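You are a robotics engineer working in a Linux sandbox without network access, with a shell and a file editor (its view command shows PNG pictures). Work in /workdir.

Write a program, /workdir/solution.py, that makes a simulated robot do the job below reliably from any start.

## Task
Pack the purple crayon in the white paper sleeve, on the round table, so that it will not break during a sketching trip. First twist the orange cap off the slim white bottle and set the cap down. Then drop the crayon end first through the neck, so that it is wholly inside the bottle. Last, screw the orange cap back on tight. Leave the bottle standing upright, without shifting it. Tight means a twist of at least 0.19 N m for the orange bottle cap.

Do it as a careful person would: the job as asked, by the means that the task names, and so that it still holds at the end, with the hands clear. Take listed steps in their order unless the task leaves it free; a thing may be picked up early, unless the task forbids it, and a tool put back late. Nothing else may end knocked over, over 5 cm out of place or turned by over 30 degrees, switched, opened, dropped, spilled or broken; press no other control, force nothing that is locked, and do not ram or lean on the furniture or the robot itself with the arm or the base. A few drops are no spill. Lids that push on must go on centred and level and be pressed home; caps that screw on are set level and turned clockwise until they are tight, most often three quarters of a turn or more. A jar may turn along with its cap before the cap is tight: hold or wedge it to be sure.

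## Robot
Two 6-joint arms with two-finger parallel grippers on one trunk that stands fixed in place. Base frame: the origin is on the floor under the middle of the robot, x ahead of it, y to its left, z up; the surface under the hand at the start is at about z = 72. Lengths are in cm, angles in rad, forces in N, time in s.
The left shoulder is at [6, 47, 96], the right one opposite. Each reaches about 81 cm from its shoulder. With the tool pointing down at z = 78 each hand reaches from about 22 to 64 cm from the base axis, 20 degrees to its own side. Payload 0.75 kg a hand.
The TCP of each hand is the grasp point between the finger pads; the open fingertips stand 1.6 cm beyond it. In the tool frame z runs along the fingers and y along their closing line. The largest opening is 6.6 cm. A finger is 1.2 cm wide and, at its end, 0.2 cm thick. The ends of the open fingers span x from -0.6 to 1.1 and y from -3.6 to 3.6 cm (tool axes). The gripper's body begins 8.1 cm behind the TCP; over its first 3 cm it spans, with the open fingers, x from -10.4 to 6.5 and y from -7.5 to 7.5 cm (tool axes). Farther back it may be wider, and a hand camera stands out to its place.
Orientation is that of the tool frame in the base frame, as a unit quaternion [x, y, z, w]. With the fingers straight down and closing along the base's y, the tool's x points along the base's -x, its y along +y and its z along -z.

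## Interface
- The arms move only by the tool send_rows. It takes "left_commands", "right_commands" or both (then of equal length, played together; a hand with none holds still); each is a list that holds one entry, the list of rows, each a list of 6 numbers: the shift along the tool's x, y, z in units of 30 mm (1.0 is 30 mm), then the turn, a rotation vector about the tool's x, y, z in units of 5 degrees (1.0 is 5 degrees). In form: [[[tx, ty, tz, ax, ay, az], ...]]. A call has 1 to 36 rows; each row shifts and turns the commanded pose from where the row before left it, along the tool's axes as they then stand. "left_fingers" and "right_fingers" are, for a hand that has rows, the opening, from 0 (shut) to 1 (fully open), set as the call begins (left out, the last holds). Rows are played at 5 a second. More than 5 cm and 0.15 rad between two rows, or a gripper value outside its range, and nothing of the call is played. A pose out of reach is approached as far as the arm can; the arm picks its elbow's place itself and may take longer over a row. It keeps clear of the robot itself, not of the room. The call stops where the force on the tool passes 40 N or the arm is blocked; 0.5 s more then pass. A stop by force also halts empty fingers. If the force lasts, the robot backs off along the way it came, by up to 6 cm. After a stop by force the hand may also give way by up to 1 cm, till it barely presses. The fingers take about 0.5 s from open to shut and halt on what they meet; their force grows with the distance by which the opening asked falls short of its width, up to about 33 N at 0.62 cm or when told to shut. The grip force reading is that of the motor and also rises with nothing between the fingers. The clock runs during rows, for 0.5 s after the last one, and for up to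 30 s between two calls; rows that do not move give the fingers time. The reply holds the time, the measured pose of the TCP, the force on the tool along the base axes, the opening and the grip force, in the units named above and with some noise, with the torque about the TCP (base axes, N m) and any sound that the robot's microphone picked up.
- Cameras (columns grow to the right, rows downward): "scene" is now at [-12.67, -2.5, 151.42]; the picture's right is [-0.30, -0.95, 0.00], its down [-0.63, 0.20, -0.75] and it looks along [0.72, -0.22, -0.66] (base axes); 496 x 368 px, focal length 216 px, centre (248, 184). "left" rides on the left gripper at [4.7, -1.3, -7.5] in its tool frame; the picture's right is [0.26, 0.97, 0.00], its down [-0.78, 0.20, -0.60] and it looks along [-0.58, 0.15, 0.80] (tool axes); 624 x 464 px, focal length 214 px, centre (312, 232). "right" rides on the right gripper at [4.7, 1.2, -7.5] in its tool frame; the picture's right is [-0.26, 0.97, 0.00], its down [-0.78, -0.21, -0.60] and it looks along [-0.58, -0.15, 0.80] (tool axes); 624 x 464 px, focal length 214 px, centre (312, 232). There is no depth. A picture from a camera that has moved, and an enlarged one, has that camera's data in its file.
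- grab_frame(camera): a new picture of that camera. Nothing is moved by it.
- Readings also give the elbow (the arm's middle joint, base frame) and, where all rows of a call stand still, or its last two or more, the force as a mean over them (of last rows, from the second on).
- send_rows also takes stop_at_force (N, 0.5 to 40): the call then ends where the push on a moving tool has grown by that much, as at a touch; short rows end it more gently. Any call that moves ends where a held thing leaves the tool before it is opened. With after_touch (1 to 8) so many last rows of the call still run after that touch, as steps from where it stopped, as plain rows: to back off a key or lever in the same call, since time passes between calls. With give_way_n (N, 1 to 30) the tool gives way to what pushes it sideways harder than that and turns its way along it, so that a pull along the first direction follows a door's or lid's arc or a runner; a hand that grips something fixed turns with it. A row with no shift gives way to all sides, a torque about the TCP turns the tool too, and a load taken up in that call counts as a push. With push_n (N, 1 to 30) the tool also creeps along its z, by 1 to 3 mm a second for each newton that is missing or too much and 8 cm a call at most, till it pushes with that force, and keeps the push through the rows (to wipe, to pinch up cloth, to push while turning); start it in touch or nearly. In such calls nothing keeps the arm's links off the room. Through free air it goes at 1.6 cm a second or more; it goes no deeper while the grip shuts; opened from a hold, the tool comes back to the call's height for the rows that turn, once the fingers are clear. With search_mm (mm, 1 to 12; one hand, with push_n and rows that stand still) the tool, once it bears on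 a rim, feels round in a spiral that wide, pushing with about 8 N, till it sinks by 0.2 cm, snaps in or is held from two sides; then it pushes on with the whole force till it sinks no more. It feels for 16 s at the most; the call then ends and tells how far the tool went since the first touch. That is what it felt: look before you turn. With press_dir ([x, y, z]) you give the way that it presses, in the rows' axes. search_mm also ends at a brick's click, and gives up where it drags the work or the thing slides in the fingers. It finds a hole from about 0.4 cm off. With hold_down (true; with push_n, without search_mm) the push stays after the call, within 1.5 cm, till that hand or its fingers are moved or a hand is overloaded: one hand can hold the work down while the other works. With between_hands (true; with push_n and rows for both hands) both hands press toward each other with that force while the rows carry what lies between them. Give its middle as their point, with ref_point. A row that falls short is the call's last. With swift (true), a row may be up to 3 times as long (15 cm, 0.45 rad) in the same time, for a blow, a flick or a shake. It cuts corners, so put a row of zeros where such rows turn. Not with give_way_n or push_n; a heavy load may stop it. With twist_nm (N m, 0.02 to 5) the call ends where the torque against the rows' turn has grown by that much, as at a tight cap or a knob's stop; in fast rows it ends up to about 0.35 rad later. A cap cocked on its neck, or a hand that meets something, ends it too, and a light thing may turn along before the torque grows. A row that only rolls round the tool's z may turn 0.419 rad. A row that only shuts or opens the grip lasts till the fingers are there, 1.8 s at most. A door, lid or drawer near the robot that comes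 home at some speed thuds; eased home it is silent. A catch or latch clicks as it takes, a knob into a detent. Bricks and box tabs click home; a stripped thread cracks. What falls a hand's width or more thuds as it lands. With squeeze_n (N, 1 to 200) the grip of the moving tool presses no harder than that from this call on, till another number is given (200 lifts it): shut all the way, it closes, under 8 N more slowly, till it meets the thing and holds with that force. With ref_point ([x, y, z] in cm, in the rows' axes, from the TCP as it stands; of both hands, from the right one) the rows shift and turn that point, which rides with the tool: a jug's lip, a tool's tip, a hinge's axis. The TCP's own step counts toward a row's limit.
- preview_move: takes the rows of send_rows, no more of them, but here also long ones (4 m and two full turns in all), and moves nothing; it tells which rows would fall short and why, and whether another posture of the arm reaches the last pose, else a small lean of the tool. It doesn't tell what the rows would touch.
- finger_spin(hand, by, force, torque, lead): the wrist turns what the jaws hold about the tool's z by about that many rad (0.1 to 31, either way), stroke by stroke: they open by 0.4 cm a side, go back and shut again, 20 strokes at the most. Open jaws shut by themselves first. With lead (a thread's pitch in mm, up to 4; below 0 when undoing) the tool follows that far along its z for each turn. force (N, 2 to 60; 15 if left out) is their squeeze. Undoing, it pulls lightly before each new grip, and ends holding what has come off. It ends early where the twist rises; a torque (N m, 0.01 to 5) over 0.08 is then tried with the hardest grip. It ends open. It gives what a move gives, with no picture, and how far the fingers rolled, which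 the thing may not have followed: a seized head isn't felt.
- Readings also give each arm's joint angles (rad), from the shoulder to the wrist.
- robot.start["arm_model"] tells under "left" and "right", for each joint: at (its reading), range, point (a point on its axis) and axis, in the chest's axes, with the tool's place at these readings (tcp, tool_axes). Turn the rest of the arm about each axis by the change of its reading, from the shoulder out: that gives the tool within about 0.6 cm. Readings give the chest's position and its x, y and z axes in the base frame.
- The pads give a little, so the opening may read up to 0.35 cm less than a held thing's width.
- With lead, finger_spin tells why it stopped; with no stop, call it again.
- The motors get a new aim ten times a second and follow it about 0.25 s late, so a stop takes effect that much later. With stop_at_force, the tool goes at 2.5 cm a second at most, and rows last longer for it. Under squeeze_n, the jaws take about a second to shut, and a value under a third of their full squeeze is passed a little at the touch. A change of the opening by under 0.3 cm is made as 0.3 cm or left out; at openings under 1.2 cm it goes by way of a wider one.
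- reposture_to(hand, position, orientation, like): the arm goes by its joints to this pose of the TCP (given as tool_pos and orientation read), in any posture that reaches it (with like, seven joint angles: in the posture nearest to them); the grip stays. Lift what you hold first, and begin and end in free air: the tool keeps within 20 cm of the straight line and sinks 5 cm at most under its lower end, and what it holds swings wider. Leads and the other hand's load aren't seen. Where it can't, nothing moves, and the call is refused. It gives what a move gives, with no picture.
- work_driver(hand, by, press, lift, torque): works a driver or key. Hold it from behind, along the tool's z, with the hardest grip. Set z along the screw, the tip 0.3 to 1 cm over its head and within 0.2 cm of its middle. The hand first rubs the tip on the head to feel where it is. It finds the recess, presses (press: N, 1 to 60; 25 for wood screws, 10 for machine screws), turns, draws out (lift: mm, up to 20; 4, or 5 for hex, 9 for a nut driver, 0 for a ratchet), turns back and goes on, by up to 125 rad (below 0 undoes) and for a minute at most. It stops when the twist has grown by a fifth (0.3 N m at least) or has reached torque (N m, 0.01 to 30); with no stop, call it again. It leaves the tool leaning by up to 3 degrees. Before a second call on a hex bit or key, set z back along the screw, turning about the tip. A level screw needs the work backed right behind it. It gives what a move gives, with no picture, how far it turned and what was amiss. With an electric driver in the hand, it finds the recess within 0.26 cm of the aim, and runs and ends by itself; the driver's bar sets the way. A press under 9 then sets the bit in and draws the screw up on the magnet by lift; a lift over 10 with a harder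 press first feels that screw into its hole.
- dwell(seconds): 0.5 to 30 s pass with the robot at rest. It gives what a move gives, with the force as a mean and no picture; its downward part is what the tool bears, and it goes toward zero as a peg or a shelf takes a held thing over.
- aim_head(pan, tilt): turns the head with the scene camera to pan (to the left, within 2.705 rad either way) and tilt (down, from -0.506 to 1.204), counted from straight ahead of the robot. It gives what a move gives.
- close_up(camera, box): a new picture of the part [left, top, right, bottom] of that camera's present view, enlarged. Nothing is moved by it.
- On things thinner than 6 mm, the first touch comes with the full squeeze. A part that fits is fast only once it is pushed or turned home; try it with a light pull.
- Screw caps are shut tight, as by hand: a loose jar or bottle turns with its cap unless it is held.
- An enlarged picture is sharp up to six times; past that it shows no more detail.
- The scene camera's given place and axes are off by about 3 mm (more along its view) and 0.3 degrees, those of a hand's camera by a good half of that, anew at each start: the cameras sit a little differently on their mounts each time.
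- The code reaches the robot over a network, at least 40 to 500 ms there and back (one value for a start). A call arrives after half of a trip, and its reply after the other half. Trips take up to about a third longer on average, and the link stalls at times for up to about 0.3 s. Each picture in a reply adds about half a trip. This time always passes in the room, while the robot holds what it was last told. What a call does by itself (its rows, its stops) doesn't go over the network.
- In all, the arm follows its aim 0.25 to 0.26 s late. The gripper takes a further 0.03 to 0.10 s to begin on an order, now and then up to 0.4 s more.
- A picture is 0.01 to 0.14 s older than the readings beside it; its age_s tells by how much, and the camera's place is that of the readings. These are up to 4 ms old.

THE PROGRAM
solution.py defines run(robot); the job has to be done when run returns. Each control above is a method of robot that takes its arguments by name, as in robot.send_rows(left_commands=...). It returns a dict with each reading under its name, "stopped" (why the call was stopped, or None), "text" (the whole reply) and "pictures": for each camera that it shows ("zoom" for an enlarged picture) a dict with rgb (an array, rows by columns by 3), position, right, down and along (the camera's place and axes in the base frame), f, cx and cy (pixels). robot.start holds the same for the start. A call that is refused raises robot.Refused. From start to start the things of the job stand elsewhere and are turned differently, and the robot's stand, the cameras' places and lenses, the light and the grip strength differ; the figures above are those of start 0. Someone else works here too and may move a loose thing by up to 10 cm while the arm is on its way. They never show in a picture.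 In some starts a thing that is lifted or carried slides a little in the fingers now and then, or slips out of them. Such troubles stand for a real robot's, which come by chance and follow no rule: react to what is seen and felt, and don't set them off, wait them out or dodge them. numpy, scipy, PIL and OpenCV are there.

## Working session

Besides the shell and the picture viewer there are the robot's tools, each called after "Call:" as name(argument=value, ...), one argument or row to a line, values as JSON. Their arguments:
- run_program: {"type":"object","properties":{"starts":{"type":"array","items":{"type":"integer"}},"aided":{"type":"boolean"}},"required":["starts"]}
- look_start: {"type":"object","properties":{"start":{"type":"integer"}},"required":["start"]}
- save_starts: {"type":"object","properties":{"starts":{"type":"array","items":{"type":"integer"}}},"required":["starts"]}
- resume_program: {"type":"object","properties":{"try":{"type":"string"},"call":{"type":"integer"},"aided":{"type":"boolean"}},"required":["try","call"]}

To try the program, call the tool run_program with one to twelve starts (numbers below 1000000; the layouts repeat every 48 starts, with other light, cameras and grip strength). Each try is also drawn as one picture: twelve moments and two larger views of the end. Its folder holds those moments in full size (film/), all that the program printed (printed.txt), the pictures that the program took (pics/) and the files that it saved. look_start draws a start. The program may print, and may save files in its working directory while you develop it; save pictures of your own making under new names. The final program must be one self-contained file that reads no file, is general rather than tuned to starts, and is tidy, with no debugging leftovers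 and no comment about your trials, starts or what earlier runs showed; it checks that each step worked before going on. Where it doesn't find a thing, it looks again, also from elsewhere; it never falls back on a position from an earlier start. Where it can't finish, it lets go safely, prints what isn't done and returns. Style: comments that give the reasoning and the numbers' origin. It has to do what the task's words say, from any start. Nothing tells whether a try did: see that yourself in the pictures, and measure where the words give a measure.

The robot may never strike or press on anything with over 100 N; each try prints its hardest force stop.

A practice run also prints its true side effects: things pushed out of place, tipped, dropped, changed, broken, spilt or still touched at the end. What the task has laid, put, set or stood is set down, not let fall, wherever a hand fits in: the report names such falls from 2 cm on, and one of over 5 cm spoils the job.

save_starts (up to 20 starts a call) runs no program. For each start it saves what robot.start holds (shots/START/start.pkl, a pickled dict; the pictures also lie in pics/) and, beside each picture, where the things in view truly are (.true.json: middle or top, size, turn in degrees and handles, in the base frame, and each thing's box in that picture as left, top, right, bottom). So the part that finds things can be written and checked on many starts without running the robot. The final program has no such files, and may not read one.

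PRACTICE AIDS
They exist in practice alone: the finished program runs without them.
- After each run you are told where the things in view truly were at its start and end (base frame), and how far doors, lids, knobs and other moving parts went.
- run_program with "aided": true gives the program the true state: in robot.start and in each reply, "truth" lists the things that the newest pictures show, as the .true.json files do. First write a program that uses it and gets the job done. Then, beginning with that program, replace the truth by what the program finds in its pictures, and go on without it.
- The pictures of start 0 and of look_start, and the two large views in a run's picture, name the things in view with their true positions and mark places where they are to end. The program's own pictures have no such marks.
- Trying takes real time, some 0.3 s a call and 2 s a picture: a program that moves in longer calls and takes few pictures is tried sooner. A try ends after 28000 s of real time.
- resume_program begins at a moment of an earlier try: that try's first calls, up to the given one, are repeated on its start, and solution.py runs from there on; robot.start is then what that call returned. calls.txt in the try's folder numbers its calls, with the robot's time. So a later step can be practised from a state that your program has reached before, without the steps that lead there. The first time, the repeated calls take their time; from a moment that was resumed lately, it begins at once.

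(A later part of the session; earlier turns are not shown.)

```bash
cd /workdir; sed -n 420,816p src/e_job.py
```

```text
    def uncap(self):
        """Undo the cap and set it down."""
        self.prepare()
        if self.shape is UNCAPPED:
            return
        turner, holder = self.roles(self.foot)
        spot = self.cap_spot(turner, holder)
        self.hold(holder, HOLD_PITCH)
        axis = self.grip_cap(turner, STROKE)
        self.loosen(turner, axis)
        # A new grip leaves a whole stroke, 0.9 turns, for the thread's 0.75. The hand rises faster than
        # the thread, since a cap that rests on the thread's end may catch there and take the bottle along.
        self.regrip(turner, STROKE)
        turner.roll(-2 * STROKE, 0.25, rise=2 * THREAD)
        state(turner, 'undone'); tr(self.link, 1)  # dbg
        # straight up along the neck, slowly where the cap could still catch, then clear of it
        (place, axes), level = turner.pose, holder.pose[0][2]
        turner.line(place + 1.2 * axis, axes, 0.4, free=False)
        state(turner, 'lifted'); state(holder); tr(self.link, 1)  # dbg
        if holder.pose[0][2] > level + 0.15:
            raise Trouble("the bottle comes up with its cap")
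        turner.rest, turner.load = spot, [np.array([0, 0, CAP_GRIP])]
        turner.line(place + 2.6 * axis, axes, 0.7, free=False)
        turner.line(place + 6 * axis - 3 * turner.outward(place), axes, free=False)
        turner.check_grip(CAP_WIDTH)
        self.set_down(turner)
        self.clear()
        self.find_bottle()
        tr(self.link)  # dbg
        if self.shape is not UNCAPPED:
            raise Trouble("the cap is still on the bottle")

    def pick_cap(self, arm, roll):
        """Take the loose cap from above, after a look from afar and one from near by."""
        base = self.cap
        self.go(arm, base + 8 * UP, arm.over(base + 8 * UP, UP, roll), WRIST_DOWN)
        for height, within in ((3.0, 0.4), (CAP_GRIP, 0.15)):
            seen = locate(arm.look([base], 0.35), LOOSE_CAP, base, 3, 0.4, arm.hides)
            if not seen or norm(seen.base - self.cap) > 2:
                raise Trouble("the cap is not where it was")
            base = seen.base
            arm.settle(base + height * UP, arm.over(base + height * UP, UP, roll), within)
        arm.grip(30, CAP_WIDTH)
        state(arm, 'cap picked'); tr(self.link, 1)  # dbg
        arm.rest = place, axes = arm.pose
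        arm.load = [axes.T @ (base - place)]
        arm.line(place + 6 * UP, free=False)

    def fetch_cap(self, turner, holder):
        """Hold the bottle and pick up the cap; where it has come to lie badly for that, move it first."""
        def hull(roll):
            places = self.cap + np.outer([CAP_GRIP, CAP_GRIP + 6], UP)
            return np.vstack([turner.hull(place, turner.over(place, UP, roll)) for place in places])

        def room(roll):
            points = hull(roll)
            return min(self.beside(points), self.scene.gap(points), off_trunk(points))

        if self.spot is None or norm(self.cap - self.spot) > 2.5 or self.beside(hull(-STROKE), holder) < 2.5:
            self.pick_cap(turner, max(np.linspace(-STROKE, STROKE, 15), key=room))
            turner.rest = self.cap_spot(turner, holder)
            self.park(turner)
        self.hold(holder, HOLD_PITCH)
        self.pick_cap(turner, -STROKE)   # so that a whole stroke is left for screwing it on

    def seat_cap(self, arm):
        """Set the held cap over the neck. One picture shows both, so the arm's own errors drop out."""
        place = self.foot + (RIM + 3.5 + CAP_GRIP) * UP - 2 * arm.outward(self.foot)
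        self.go(arm, place, arm.over(place, UP, -STROKE))
        base, axis = self.foot, UP
        # after a miss, aim a little nearer to the shoulder or farther off: that is what the camera judges worst
        misses, leads = 0, (-0.08, -0.2, 0.08, -0.08)

        def hidden(view, points):
            sight = view.between(points) - cap.base
            height = sight @ cap.axis
            in_cap = (np.abs(height - 1.2) < 1.3) & (np.sum(sight ** 2, -1) - height ** 2 < 1.65 ** 2)
            return in_cap.any(1) | arm.hides(view, points)

        for lean in [0.03] + 11 * [0.004]:   # only the first look shows the neck, and with it how the bottle leans
            arm.check_grip(CAP_WIDTH)
            place, axes = arm.pose
            rim = place + axes @ arm.load[0]
            view = arm.look(np.vstack([rings(base, axis, [(0, BOTTLE_WIDTH / 2)], 8), rings(rim, UP, CAP, 8)]))
            cap = fit(view, rim, -axes[:, 2], LOOSE_CAP, 0.6, (0.3, 0.3, 0.02 + 0.02 * misses), arm.hides)
            body = cap and fit(view, base, axis, UNCAPPED, 0.6, (0.5, 0.2, lean), hidden)
            if not body or cap.share[0] < 0.4 or body.share[0] < 0.4:
                raise Trouble("the camera does not show cap and bottle")
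            arm.load, base, axis = [axes.T @ (cap.base - place)], body.base, body.axis
            height = (cap.base - base) @ axis
            aim = base + leads[misses] * arm.outward(base)
            print('  seat', misses, arm.load[0].round(2), np.degrees((axes.T @ cap.axis)[:2]).round(1), 'off', (cap.base - aim - height * axis).round(2), round(height, 2), base.round(2), np.degrees(axis[:2]).round(1), cap.share.round(2), body.share.round(2)); tr(self.link)  # dbg
            axes = arm.over(base + (RIM + CAP_GRIP) * axis, axis, -STROKE)
            start = aim - axes @ arm.load[0]   # the TCP's place if the cap's edge were at the bottle's foot
            if norm(cap.base - aim - height * axis) > 0.15 or height > RIM + 1.2:   # within the play, and near?
                arm.settle(start + (RIM + 0.6) * axis, axes, 0.12, 2, 1.0)
                continue
            for height in (RIM - 0.3, RIM - 0.8, CAP_SEAT + 0.2, CAP_SEAT - 0.3):
                if arm.sink(start + height * axis, axes):
                    break
            state(arm, 'seated %.2f' % ((arm.pose[0] - start) @ axis)); tr(self.link, 1)  # dbg
            if (arm.pose[0] - start) @ axis < RIM - 0.9:   # well below the rim: on the thread
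                arm.rest, arm.load = None, []
                self.regrip(arm, -STROKE)   # let go once, so that the cap lies level
                return
            arm.line(start + (RIM + 0.6) * axis, axes, 0.7, free=False)
            misses += 1
            if misses == len(leads):
                break
        raise Trouble("the cap does not go over the neck")

    def tighten(self, arm):
        """Turn the cap clockwise; tell after how many rad it was tight, or None if it never was.

        Friction alone reads as 0.1 N m, so 0.41 is well over the 0.19 that is asked. A twist that
        stays over 0.28 will do too: the cap is then as tight as the grips can make it.
        """
        turned, twists = 0.0, [0.0]
        while twists[-1] < 0.41 and np.sum(np.array(twists) > 0.28) < 4:
            if turned > 12:
                return None
            if arm.joints[5] > STROKE - 0.2:
                self.regrip(arm, -STROKE)
            # short steps once it bites, so as neither to strip the thread nor to take the bottle along
            step = 0.08 if twists[-1] > 0.15 or max(twists) > 0.25 else 0.3
            arm.roll(step, 0.1, rise=-step * THREAD / 2 / np.pi)
            turned += step
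            twists.append(arm.read("moment")[2])
            print('   turn %.2f twist %.2f z %.2f' % (turned, twists[-1], arm.pose[0][2]), arm.read('contact_force'))  # dbg
        tr(self.link, 1)  # dbg
        arm.roll(-0.05, 0.1)   # unwind the soft wrist, lest it spring on as the fingers open
        return turned

    def recap(self):
        """Put the cap on, unless it is on already, and screw it tight."""
        self.prepare()
        turner, holder = self.roles(self.foot)
        fresh = self.shape is UNCAPPED
        if fresh:
            self.fetch_cap(turner, holder)
            self.seat_cap(turner)
        else:
            self.hold(holder, HOLD_PITCH)
            self.grip_cap(turner, -STROKE)
        turned = self.tighten(turner)
        # the thread takes three quarters of a turn (4.7 rad): a cap that is tight much sooner is cocked
        if turned is None or fresh and turned < 3.3:
            self.uncap()
            raise Trouble("the cap has not run down its thread")
        self.clear()
        self.find_bottle()
        tr(self.link)  # dbg
        if self.shape is not CAPPED:
            raise Trouble("the cap is not on the bottle")

    # --- the crayon

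    def grasps(self, tilts=(30, 22, 14, 6), leans=(0, 5, -5, 10, -10), offsets=(1, 0, 2), skews=(0,)):
        """The ways in which a hand can take the crayon, the best first.

        Best is a grip 1 cm behind the middle, with the fingers tilted by some 24 degrees toward the
        end that goes first: with the crayon upright, the hand then slopes down to it, clear of the bottle.
        """
        found, middle = [], crayon_middle(self.crayon)
        for arm, end, tilt, lean, offset, skew in product(self.arms, (1, -1), tilts, leans, offsets, skews):
            lead, a = about_z(np.radians(skew)) @ (end * self.crayon.axis), np.radians(tilt)
            axes = turn(lead * np.radians(lean)) @ frame(lead * np.sin(a) - UP * np.cos(a), lead)
            # the fingers' ends span x from -0.6 to 1.1; their lower corner is to touch the table
            corner = TIP + max(0.6 * np.tan(a), -1.1 * np.tan(a))
            place = (middle - np.sign(tilt) * offset * end * self.crayon.axis
                     - (corner - CRAYON_RADIUS / np.cos(a)) * axes[:, 2])
            low = arm.nearest(place, axes, WRIST_DOWN, 0.1)
            high = None if low is None else arm.nearest(place + 8 * UP, axes, low, 0.07)
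            # on the way down the wrist must be neither straight nor flip, and the elbow not be stretched
            if (high is None or min(abs(low[4]), abs(high[4])) <= 0.3 or np.abs(high - low).max() >= 0.9
                    or arm.chain.slack(place - UP, axes) <= 0.7):
                continue
            points = arm.hull(place, axes)
            gap = self.scene.gap(points)
            if off_trunk(points) > 2 and gap > 1.1:   # the map's cells are 1 cm apart
                cost = (abs(abs(tilt) - 24) / 16 + abs(offset - 1) / 2 + abs(lean) / 5 + (skew / 20) ** 2
                        + (end < 0) / 3 + (tilt < 0) / 2 + 1.5 * max(3.5 - gap, 0) ** 2
                        + 0.6 * self.tried.count((arm, end)))
                found.append(Grasp(cost, arm, place, axes, points, gap, tilt, end, skew))
        return sorted(found, key=lambda grasp: grasp.cost)

    def drags(self):
        """The ways to slide the crayon 8 cm inward. Any grip will do, also one too flat or askew to pack it with."""
        found, inward = [], 8 * unit((OPEN_SPOT - crayon_middle(self.crayon)) * [1, 1, 0])
        grasps = self.grasps((36, -42), (0, 8, -8), (2.5, 1), (0, 20, -20, 40, -40, 55, -55))
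        for grasp, veer in product(grasps, (0, 0.8, -0.8)):
            way = about_z(veer) @ inward
            place, hull = grasp.place + way, np.vstack([grasp.hull, crayon_ends(*self.crayon[:2])]) + way
            if (min(self.scene.gap(hull), off_trunk(hull)) > 2.2 and (self.cap is None or norm(place - self.cap) > 11)
                    and all(grasp.arm.postures(place + height * UP, grasp.axes, 0.07) for height in (-1, 5))):
                found.append(grasp._replace(hull=np.vstack([grasp.hull, hull - way / 2, hull]), drag=way))
        return found

    def choices(self):
        """The grasps with room round them; where the crayon lies too far out or too near something, the drags."""
        grasps = self.grasps()
        grasps = [grasp for grasp in grasps if grasp.gap > 2] or self.drags() or grasps
        if not grasps:
            raise Trouble("no hand can get at the crayon")
        return grasps

    def grip_crayon(self, grasp):
        """Come down on the crayon, with two looks on the way, and take it; give its pose and the leading end."""
        arm, crayon, place, axes, end = grasp.arm, self.crayon, grasp.place, grasp.axes, grasp.end
        self.tried.append((arm, end))
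        askew = np.tan(np.radians(abs(grasp.skew)))   # a crayon that lies askew needs a wider opening
        self.go(arm, place + (8 * UP if grasp.tilt > 0 else 4 * UP - 5 * axes[:, 2]), axes, WRIST_DOWN)
        for height in (3.0, 1.0):
            view, middle = arm.look(crayon_ends(crayon.base, crayon.axis), 0.15), crayon_middle(crayon)
            seen = locate(view, CRAYON, middle, 6, 0.4, arm.hides)
            # an earlier look may have taken one end for the other, which shifts the middle by a good cm
            flip, near = (-1, 3) if seen and seen.axis @ crayon.axis < 0 else (1, 2)
            if (not seen or norm(crayon_middle(seen) - middle) > near
                    or degrees_between(flip * seen.axis, crayon.axis) > 8):
                raise Trouble("the crayon is not where it was")
            spin = bend(crayon.axis, flip * seen.axis)
            crayon, end = seen, flip * end
            place, axes = crayon_middle(seen) + spin @ (place - middle), spin @ axes
            if height == 1.0:
                arm.open(2.4 + 2 * askew)   # narrow, so that both fingertips reach the table though the hand leans
            arm.settle(place + height * UP, axes, 0.3)
        arm.lower(place, axes)
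        arm.grip(10, 2 * CRAYON_RADIUS, 0.25 + askew)   # gently: it is wax
        state(arm, 'crayon'); tr(self.link, 1)  # dbg
        return crayon, end

    def draw_in(self, grasp):
        """Slide the crayon into the open."""
        arm = grasp.arm
        print('draw in', arm.hand, grasp.cost, grasp.tilt, grasp.skew, grasp.gap, grasp.drag)  # dbg
        self.calibrate(arm)
        self.grip_crayon(grasp)
        arm.line(arm.pose[0] + grasp.drag + 0.2 * UP, step=1.0, free=False)
        self.park(arm)
        tr(self.link, 1)  # dbg

    def upright(self, arm, grasp, yaw, goal):
        """The tool's pose that has the crayon hang straight down with its lower end at the goal."""
        upper, lower = arm.load[::grasp.end]
        axes = about_z(np.radians(yaw)) @ arm.pitched(goal, grasp.tilt)
        axes = bend(axes @ (lower - upper), -UP) @ axes
        return goal - axes @ lower, axes

    def stands(self, watcher):
        """Two postures from which the camera sees the mouth, as far round from each other as the arm gets."""
        found = []
        for a in np.radians(np.arange(-45, 46, 7.5)):
            ways = (self.viewpoint(watcher, self.foot + (RIM + 3) * UP, far * np.cos(a), far * np.sin(a), height, 0, 1)
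                    for far, height in ((20, 14), (24, 12), (16, 18)))
            found += [q for q in ways if q is not None][:1]
        if len(found) < 4:   # under 22 degrees apart, they would tell too little of depth
            raise Trouble(f"the {watcher.hand} camera has no room to look from two sides")
        return [found[0], found[-1]]

    def watch(self, watcher, arm):
        """One look at the crayon over the bottle: the view, and the crayon's ends as far as it tells."""
        arm.check_grip(2 * CRAYON_RADIUS)
        place, axes = arm.pose
        ends, mouth = place + arm.load @ axes.T, self.foot + RIM * UP

        def hands(view, points):
            return arm.hides(view, points) | watcher.hides(view, points)

        def hands_or_neck(view, points):
            """Below the rim, only what is seen through the opening shows."""
            behind_wall = (points[:, 2] < mouth[2]) & (norm(view.meet(points, mouth) - mouth, axis=1) > 0.85)
            return hands(view, points) | behind_wall

        view = watcher.look([*ends, mouth - 6 * UP], 0.1)
        bottle = fit(view, self.foot, UP, UNCAPPED, 0.8, (0.3, 0.3, 0.015), hands)
        shift = bottle and mouth - bottle.base - RIM * bottle.axis
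        print('  watch', bottle and (shift.round(2), bottle.share.round(2)))  # dbg
        if not bottle or bottle.share.mean() < 0.4 or norm(shift) > 1.5:
            raise Trouble(f"the {watcher.hand} camera does not make out the bottle's mouth")
        view.eye = view.eye + shift   # now the picture shows the mouth where it is taken to be
        seen = locate_held(view, ends, place, hands_or_neck)
        if seen is None:
            raise Trouble("the crayon is not to be seen over the bottle")
        return view, view.meet(seen, ends[0], (view.eye - mouth) * [1, 1, 0])

    def gauge(self, watcher, arm, stands):
        """Measure the crayon's ends in depth too, by looks from both stands; the watcher is at the first."""
        first, line = self.watch(watcher, arm)
        stands.reverse()
        self.travel(watcher, stands[0])
        second, ends = self.watch(watcher, arm)
        ends = second.meet(ends, first.eye, np.cross(*(line - first.eye)))   # in the plane that the first look gave
        place, axes = arm.pose
        print('  in hand', np.round(arm.load, 2).tolist(), '->', ((ends - place) @ axes).round(2).tolist(), 'mid', (ends.mean(0) - self.foot - RIM * UP).round(2), 'lean', np.degrees(unit(ends[1] - ends[0])[:2]).round(1)); tr(self.link, 1)  # dbg
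        arm.load = list((ends - place) @ axes)
        return ends

    def insert(self, grasp):
        """Stand the held crayon in the neck, under the eye of the other hand's camera."""
        arm, watcher, mouth = grasp.arm, self.other(grasp.arm), self.foot + RIM * UP

        def steers(yaw):
            """How far wrist and elbow keep from straight with the hand turned so; -1 if it does not reach."""
            poses = [self.upright(arm, grasp, yaw, mouth + height * UP) for height in (4, -3)]
            joints = [arm.nearest(*pose, WRIST_AHEAD, 0.1) for pose in poses]
            return min(-1 if q is None else min(abs(q[4]), 0.35, q[2] - 0.3) for q in joints)

        yaw = max((0, 15, -15, 25, -25), key=steers)
        self.go(arm, *self.upright(arm, grasp, yaw, mouth + 4 * UP), WRIST_AHEAD)
        stands = self.stands(watcher)
        self.travel(watcher, stands[0])
        self.gauge(watcher, arm, stands)
        for _ in range(6):
            arm.settle(*self.upright(arm, grasp, yaw, mouth + 1.2 * UP))
            lower = self.gauge(watcher, arm, stands)[::grasp.end][1]
            if norm((lower - mouth)[:2]) > 0.25:   # half of the crayon's play in the neck
                continue
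            self.touched = True
            if not arm.sink(*self.upright(arm, grasp, yaw, mouth - 1.5 * UP)):
                # nothing was felt, but it could have slid in the fingers or gone past the neck: look
                lower = self.watch(watcher, arm)[1][::grasp.end][1]
                print('  dipped', (lower - mouth).round(2)); tr(self.link, 1)  # dbg
                if lower[2] < mouth[2] - 0.6 and norm((lower - mouth)[:2]) < 0.8:
                    break
            arm.line(arm.pose[0] + 2.5 * UP, step=0.7, free=False)
        else:
            raise Trouble("the crayon does not go into the neck")
        depth = np.clip((arm.pose[0] - lower)[2] - TIP - 1.2, 1.5, 3)   # as deep as leaves the fingers clear of the rim
        arm.line(*self.upright(arm, grasp, yaw, mouth - depth * UP), 0.7, free=False)
        state(arm, 'inserted'); tr(self.link, 1)  # dbg

    def look_in(self):
        """Look straight down the neck for the crayon; with the camera on the far side, the arm need not stretch."""
        arm, mouth = self.roles(self.foot)[0], self.foot + RIM * UP
        for roll in (2.6, -2.6, 1.5):
            q = self.viewpoint(arm, mouth, 0, 0, 16, roll, 1)
            if q is not None:
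                self.travel(arm, q)
                arm.settle(*arm.forward(q), 0.3, 2)
                view = arm.look([mouth], 0.05)
                self.park(arm)
                return crayon_inside(view, self.foot)
        return False

    def pack(self):
        """Pick the crayon up, put its end in the neck and let it drop."""
        self.clear()
        self.find_bottle()
        if not self.scene.find(CRAYON, self.crayon.base) and self.look_in():
            self.packed = True   # it has slipped from the fingers, but into the neck
            return
        grasp = min(self.prepare(), key=lambda grasp: grasp.cost - 0.5 * min(spread(grasp.hull, self.foot), 5))
        arm = grasp.arm
        print('grasp', arm.hand, grasp.cost, grasp.tilt, grasp.end, spread(grasp.hull, self.foot))  # dbg
        crayon, end = self.grip_crayon(grasp)
        arm.rest = place, axes = arm.pose
        # the closing fingers have centred it along y
        arm.load = list((crayon_ends(crayon.base, crayon.axis) - place) @ axes * [1, 0, 1])
        arm.line(place + 8 * UP, step=1.0, free=False)
        self.insert(grasp._replace(end=end))
        arm.rest = None
        arm.open(3)
        self.packed = True
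        self.clear()
        self.find_bottle()
        if not self.look_in():
            if self.scene.find(CRAYON):
                self.packed = False
                raise Trouble("the crayon has fallen beside the bottle")
            print("The crayon was let go in the neck and is not on the table, but it does not show in the bottle.")


def attempt(step, tries=5):
    """Do a step, and again if it goes wrong; tell whether it was done."""
    for _ in range(tries):
        try:
            step()
            return True
        except Exception as trouble:   # of any kind, such as a fit that breaks down: the hands must still be cleared
            import traceback; isinstance(trouble, Trouble) or print('CRASH', traceback.format_exc())  # dbg
            print(f"{step.__name__}: {trouble}")
    return False


def run(robot):
    job = Job(robot)
    left = [(job.uncap, "take the cap off and set it down"), (job.pack, "drop the crayon in"),
            (job.recap, "screw the cap on tight")]
    while left and attempt(left[0][0]):
        print('== done', left[0][1])  # dbg
        left.pop(0)
    if job.home is not None and not attempt(job.put_back):
        left.append((job.put_back, "leave the bottle standing in its place"))
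    if not attempt(job.clear):
        left.append((job.clear, "take the hands away"))
    print("Not done: " + "; ".join(name for _, name in left) if left else "Done.")
```

```bash
cd /workdir; cat src/d_room.py; cat mk.sh final.sh dev/sum.sh dev/brief.sh; ls dev
```

```text
# ---------------------------------------------------------------- the table

class Scene:
    """The head's camera. Its picture of the bottle fixes the frame that both arms are calibrated to."""

    MIDDLE = np.array([46.0, 0.0, TABLE])   # of the stretch of table that the arms reach

    def __init__(self, link):
        self.link = link
        self.whole = View(link.now["pictures"]["scene"])
        self.bare = self.solid = None
        self.centre = self.MIDDLE
        self.patch = self.whole.pixel(around(self.MIDDLE, 12, 1.0))   # pixels that show cloth for the most part
        # where even that is burnt out to white, the camera would find things that are not there
        self.dazzled = np.median(self.whole.sample(self.patch).min(1)) > 235

    def zoom(self, points, margin=0.02):
        return close_up(self.link, "scene", self.whole, np.asarray(points), margin)

    def find_near(self, parts, place, radius=11):
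        """Look round that place; unless told otherwise, as far as someone may have moved the thing (10 cm)."""
        return None if self.dazzled else locate(self.zoom([place + 5 * UP]), parts, place, radius)

    def find(self, parts, last=None):
        """Look where the thing was last, then over the table's middle, its sides and its far part."""
        seen = None if last is None else self.find_near(parts, last)
        if seen or self.dazzled:
            return seen
        for shift in [(0, 0, 0), (0, -35, 0), (0, 35, 0), (20, 0, 0)]:
            view = self.zoom(self.MIDDLE + shift + list(product((-22, 22), (-34, 34), (0, 8))), 0)
            for base, axis in search(view, parts, self.MIDDLE, 50, 3):
                seen = self.find_near(parts, base + (parts is CRAYON) * axis * CRAYON_LENGTH / 2, 7)
                if seen:
                    return seen
        return None

    def survey(self, known):
        """Map the bare cloth, and the room that things other than the known ones (point sets) may fill."""
        view = self.whole = View(self.link("grab_frame", camera="scene")["pictures"]["scene"])
        rgb = cv2.GaussianBlur(view.rgb, (0, 0), 0.8)
        # the cloth has 0.65 to 0.8 as much red as green, by the camera's cast; in the sun it burns out to white
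        red = (rgb[..., 0] + 8) / (rgb[..., 1] + 8)
        usual = min(np.median(view.sample(self.patch, red)), 0.8)
        cloth = np.uint8(red < np.interp(rgb[..., 1], (170, 245), (1.18 * usual, 1.02)))
        # the robot's own grey platform may look as blue
        platform = view.pixel([(x, y, PLATFORM[1]) for x, y in product((-15, PLATFORM[0] + 1), (-65, 65))])
        cv2.fillConvexPoly(cloth, cv2.convexHull(np.int32(platform)), 0)
        patches = cv2.morphologyEx(cloth, cv2.MORPH_OPEN, np.ones((3, 3)))
        _, labels, _, centres = cv2.connectedComponentsWithStats(patches)
        table = 1 + np.bincount(labels[view.size[1] // 3:].ravel())[1:].argmax()   # the largest patch near by
        top = cv2.fillConvexPoly(0 * cloth, cv2.convexHull(cv2.findNonZero(np.uint8(labels == table))), 1)
        top &= np.maximum.accumulate(labels[::-1] == table)[::-1]   # with no cloth in front of it, it is the floor
        self.bare = cv2.distanceTransform(top & cloth, cv2.DIST_L2, 5)
        self.centre = view.meet(view.eye + view.ray(centres[table]), TABLE * UP)
        for points in known:
            hull = cv2.convexHull(np.int32(view.pixel(points).round()))
            cv2.polylines(cv2.fillConvexPoly(cloth, hull, 1), [hull], True, 1, 6)
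        _, labels, sizes, _ = cv2.connectedComponentsWithStats(1 - cloth)
        cloth |= sizes[labels, cv2.CC_STAT_AREA] < 25   # glints
        # a thing may stand wherever the cloth is hidden, and be as tall as no cloth shows behind it;
        # the table's ragged hem is left out, and nothing on it is taller than the brushes (27 cm)
        cells = around(self.MIDDLE, 65, 1.0)
        cells = cells[view.sample(view.pixel(cells), cv2.erode(top, np.ones((27, 27)))) > 0]
        columns = cells[:, None] + np.arange(28)[:, None] * UP
        filled = np.cumprod(view.sample(view.pixel(columns), np.float32(cloth)) < 0.5, 1) > 0
        self.solid = cKDTree(columns[filled & filled[:, 4:5]])   # what is under 4 cm passes below the hand's body

    def room_at(self, places):
        """How far the cloth is bare round these places on the table."""
        uv = self.whole.pixel(places)
        return self.whole.sample(uv, self.bare) / self.whole.scale(self.MIDDLE) * self.whole.holds(uv)

    def gap(self, points):
        """The least distance from these points to the other things on the table, up to 5 cm."""
        if self.solid is None:
            return 5.0
        return min(self.solid.query(points, distance_upper_bound=5)[0].min(), 5.0)
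cat src/a_head.py src/b_vision.py src/c_arm.py src/d_room.py src/e_job.py dev/harness.py dev/$1.py > solution.py; python -m py_compile solution.py
cat src/a_head.py src/b_vision.py src/c_arm.py src/d_room.py src/e_job.py | grep -v '# dbg$' > ${1:-solution.py}; python -m py_compile ${1:-solution.py}
#!/bin/sh
# troubles, sounds, inside scores, seat and tighten summary of runs
for r in runs/$1*; do echo "== $r: $(tail -1 $r/dbg.txt | cut -c1-100)"; grep -E "^[a-z_]+: |CRASH|heard|stopped|inside|seated" $r/dbg.txt | cut -c1-${2:-60}; grep "   turn" $r/dbg.txt | tail -6 | awk '{printf "%s:%s ", $2,$4} END {print ""}'; done
#!/bin/sh
grep -v "locate\|  sight\|travel\|  settle\|   turn\|  lower" runs/$1/dbg.txt | cut -c1-${2:-200}
allsurveys.pkl
an1.py
an10.py
an11.py
an12.py
an13.py
an14.py
an15.py
an16.py
an17.py
an18.py
an19.py
an2.py
an20.py
an21.py
an22.py
an23.py
an24.py
an25.py
an26.py
an3.py
an30.py
an31.py
an32.py
an33.py
an34.py
an4.py
an40.py
an41.py
an42.py
an43.py
an44.py
an5.py
an50.py
an51.py
an52.py
an53.py
an54.py
an55.py
an56.py
an57.py
an58.py
an59.py
an6.py
an60.py
an61.py
an62.py
an63.py
an7.py
an70.py
an71.py
an72.py
an73.py
an74.py
an75.py
an76.py
an77.py
an78.py
an79.py
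an8.py
an80.py
an9.py
base.py
blind.py
body.py
brief.sh
cal.pkl
cands.pkl
check.py
drawin.py
e1.py
e10.py
e11.py
e12.py
e13.py
e14.py
e15.py
e2.py
e3.py
e4.py
e5.py
e6.py
e7.py
e8.py
e9.py
edges.py
expo.py
full.py
harness.py
kin.py
kinsim.py
layouts.pkl
rerun.py
rim.py
short.py
show.py
slip.py
sum.sh
surveys.pkl
untwist.py
vis.py
weak.py
```

```bash
cd /workdir; sh mk.sh full; cat dev/harness.py; cat dev/full.py; cat runs/072_start47/printed.txt
```

```text
import pickle as _pk, time as _tm
np.set_printoptions(suppress=True, precision=2, linewidth=200)
class Rec:
    def __init__(s, robot):
        s._r = robot; s.start = robot.start; s.Refused = robot.Refused; s.log = [('start','',{},dict(robot.start))]; s.notes = []
    def __getattr__(s, name):
        f = getattr(s._r, name)
        def g(**k):
            r = f(**k)
            s.log.append((name, '', k, {a: (b if a != 'pictures' else {c: dict(d) for c, d in b.items()}) for a, b in r.items()}))
            extra = [l for l in r['text'].split('\n') if not l.startswith(('left_', 'right_', 'chest', 'head', 'time', 'stops so')) and 'joints allow' not in l and 'of its own' not in l and name!='grab_frame']
            if extra or r.get('stopped'): print('  #%d %s' % (len(s.log) - 1, name), r.get('stopped'), extra)
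            return r
        return g
    def save(s):
        _pk.dump(s.log, open('log.pkl', 'wb')); _pk.dump(s.notes, open('notes.pkl', 'wb'))
def _note(s, *a): s.robot.notes.append((len(s.robot.log) - 1,) + a)
Link.note = _note
def truth(r): return {x['name']: x for x in r['truth']}
def state(arm, tag=''):
    print('#%d' % (len(arm.link.robot.log) - 1), tag, arm.hand, 't', arm.link.now['time_s'], 'pos', arm.pose[0], 'F', arm.read('contact_force'), 'M', arm.read('moment'), 'w', arm.read('grip_width'), arm.read('grip_force'), 'q', arm.read('joint angles'))
def restore(robot, run, n):
    log = _pk.load(open('/workdir/runs/%s/log.pkl' % run, 'rb'))[:n + 1]
    now = robot.start; robot.start = log[0][3]; robot.log = log
    link = Link(robot); arms = {h: Arm(link, h) for h in ('left', 'right')}
    for name, _, k, r in log[1:]:
        link.now.update({a: b for a, b in r.items() if b is not None})
        if name == 'reposture_to': arms[k['hand']].aim = np.array(k['position']), Rotation.from_quat(k['orientation']).as_matrix()
        if name == 'send_rows':
            for h, a in arms.items():
                for row in k.get(h + '_commands', [[]])[0]:
                    p, R = a.aim; a.aim = p + R @ np.array(row[:3]) * 3, R @ turn(np.radians(np.array(row[3:]) * 5))
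    link.now.update({a: b for a, b in now.items() if b is not None})
    return link, arms['left'], arms['right']
def tr(link, fresh=0):
    if 'truth' not in link.now: return
    if fresh: link('grab_frame', camera='scene')
    T = truth(link.now)
    print('   truth', [(k[:6], T[k]['centre'], T[k]['yaw'], T[k]['tilt']) for k in ('empty varnish bottle', 'orange bottle cap', 'crayon') if k in T])
import builtins as _bi
_dbg = open('dbg.txt', 'w') if __name__ != 'builtins' else None
def print(*a, **k):
    _bi.print(*[str(x).replace('array', '').replace('np.float64', '') for x in a], **k, file=_dbg, flush=True)

_run = run
def run(robot):
    robot=Rec(robot)
    try: _run(robot)
    finally: robot.save()
uncap: the bottle turns along with its cap
uncap: the bottle turns along with its cap
put_back: reposture_to was refused: it found no way there; nothing moved
put_back: reposture_to was refused: it found no way there; nothing moved
put_back: reposture_to was refused: it found no way there; nothing moved
Done.
```

Call:
run_program(
  starts=[44,47],
  aided=true,
)

```text
start 44: the program ran to its end; ended at 102 s after 108 calls; force stops 0; side effects: none; picture: runs/073_start44/film.png
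truly, at the start (base frame, cm): empty varnish bottle middle [29.8, -16.5, 79.5], turned -123.0 degrees; crayon middle [54.1, -0.1, 72.4], turned 140.0 degrees; orange bottle cap middle [29.8, -16.5, 86.6], turned -123.0 degrees; white bottle cap middle [30.0, -40.0, 73.1], turned -135.0 degrees; water tub middle [39.8, -59.0, 78.2], turned -153.0 degrees; narrow white paintbrush middle [62.2, 11.1, 79.2], turned -157.0 degrees; paint tube middle [54.6, -48.5, 72.7], turned 130.0 degrees; tube cap middle [58.2, -45.5, 73.1], turned 130.0 degrees; black round paintbrush middle [67.0, 8.5, 84.4], turned -153.0 degrees
truly, at the end (base frame, cm): empty varnish bottle middle [29.8, -16.5, 79.5], turned -123.0 degrees; crayon middle [54.1, -0.1, 72.4], turned 140.0 degrees; orange bottle cap middle [29.8, -16.5, 86.6], turned -123.0 degrees; white bottle cap middle [30.0, -40.0, 73.1], turned -135.0 degrees; water tub middle [39.8, -59.0, 78.2], turned -153.0 degrees

start 47: the program ran to its end; ended at 342 s after 246 calls; force stops 0; side effects: none; picture: runs/073_start47/film.png
truly, at the start (base frame, cm): empty varnish bottle middle [35.3, -22.6, 79.5], turned 114.0 degrees; crayon middle [50.3, 12.0, 72.4], turned -126.0 degrees; orange bottle cap middle [35.3, -22.6, 86.6], turned 114.0 degrees; white bottle cap middle [30.0, -40.0, 73.1], turned -135.0 degrees; water tub middle [39.7, -59.0, 78.2], turned -153.0 degrees; narrow white paintbrush middle [62.2, 11.1, 79.2], turned -157.0 degrees; tube cap middle [58.2, -45.5, 73.1], turned 130.0 degrees; paint tube middle [54.6, -48.5, 72.7], turned 130.0 degrees; black round paintbrush middle [67.0, 8.5, 84.4], turned -153.0 degrees; capped round paintbrush middle [68.4, 10.0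, 85.7], turned -147.0 degrees; wide white paintbrush middle [65.2, 11.2, 79.3], turned -138.0 degrees; fine round paintbrush middle [67.3, 9.6, 83.2], turned -130.0 degrees; wide orange flat paintbrush middle [65.4, 18.1, 83.9], turned -107.0 degrees
truly, at the end (base frame, cm): empty varnish bottle middle [33.4, -20.5, 79.5], turned 117.0 degrees; crayon middle [33.4, -20.4, 77.0], turned 92.0 degrees; orange bottle cap middle [33.4, -20.5, 86.6], turned -160.0 degrees; water tub middle [39.7, -59.0, 78.2], turned -153.0 degrees; paint tube middle [54.6, -48.5, 72.7], turned 130.0 degrees; paint tube middle [56.2, -50.3, 72.7], turned 130.0 degrees; paint tube middle [65.2, -38.9, 72.7], turned 131.0 degrees; paint tube middle [57.8, -52.0, 72.7], turned 130.0 degrees; paint tube middle [66.6, -40.8, 72.7], turned 131.0 degrees; tube cap middle [68.8, -35.8, 73.1], turned 131.0 degrees; paint tube middle [59.1, -54.0, 72.7], turned 130.0 degrees
```

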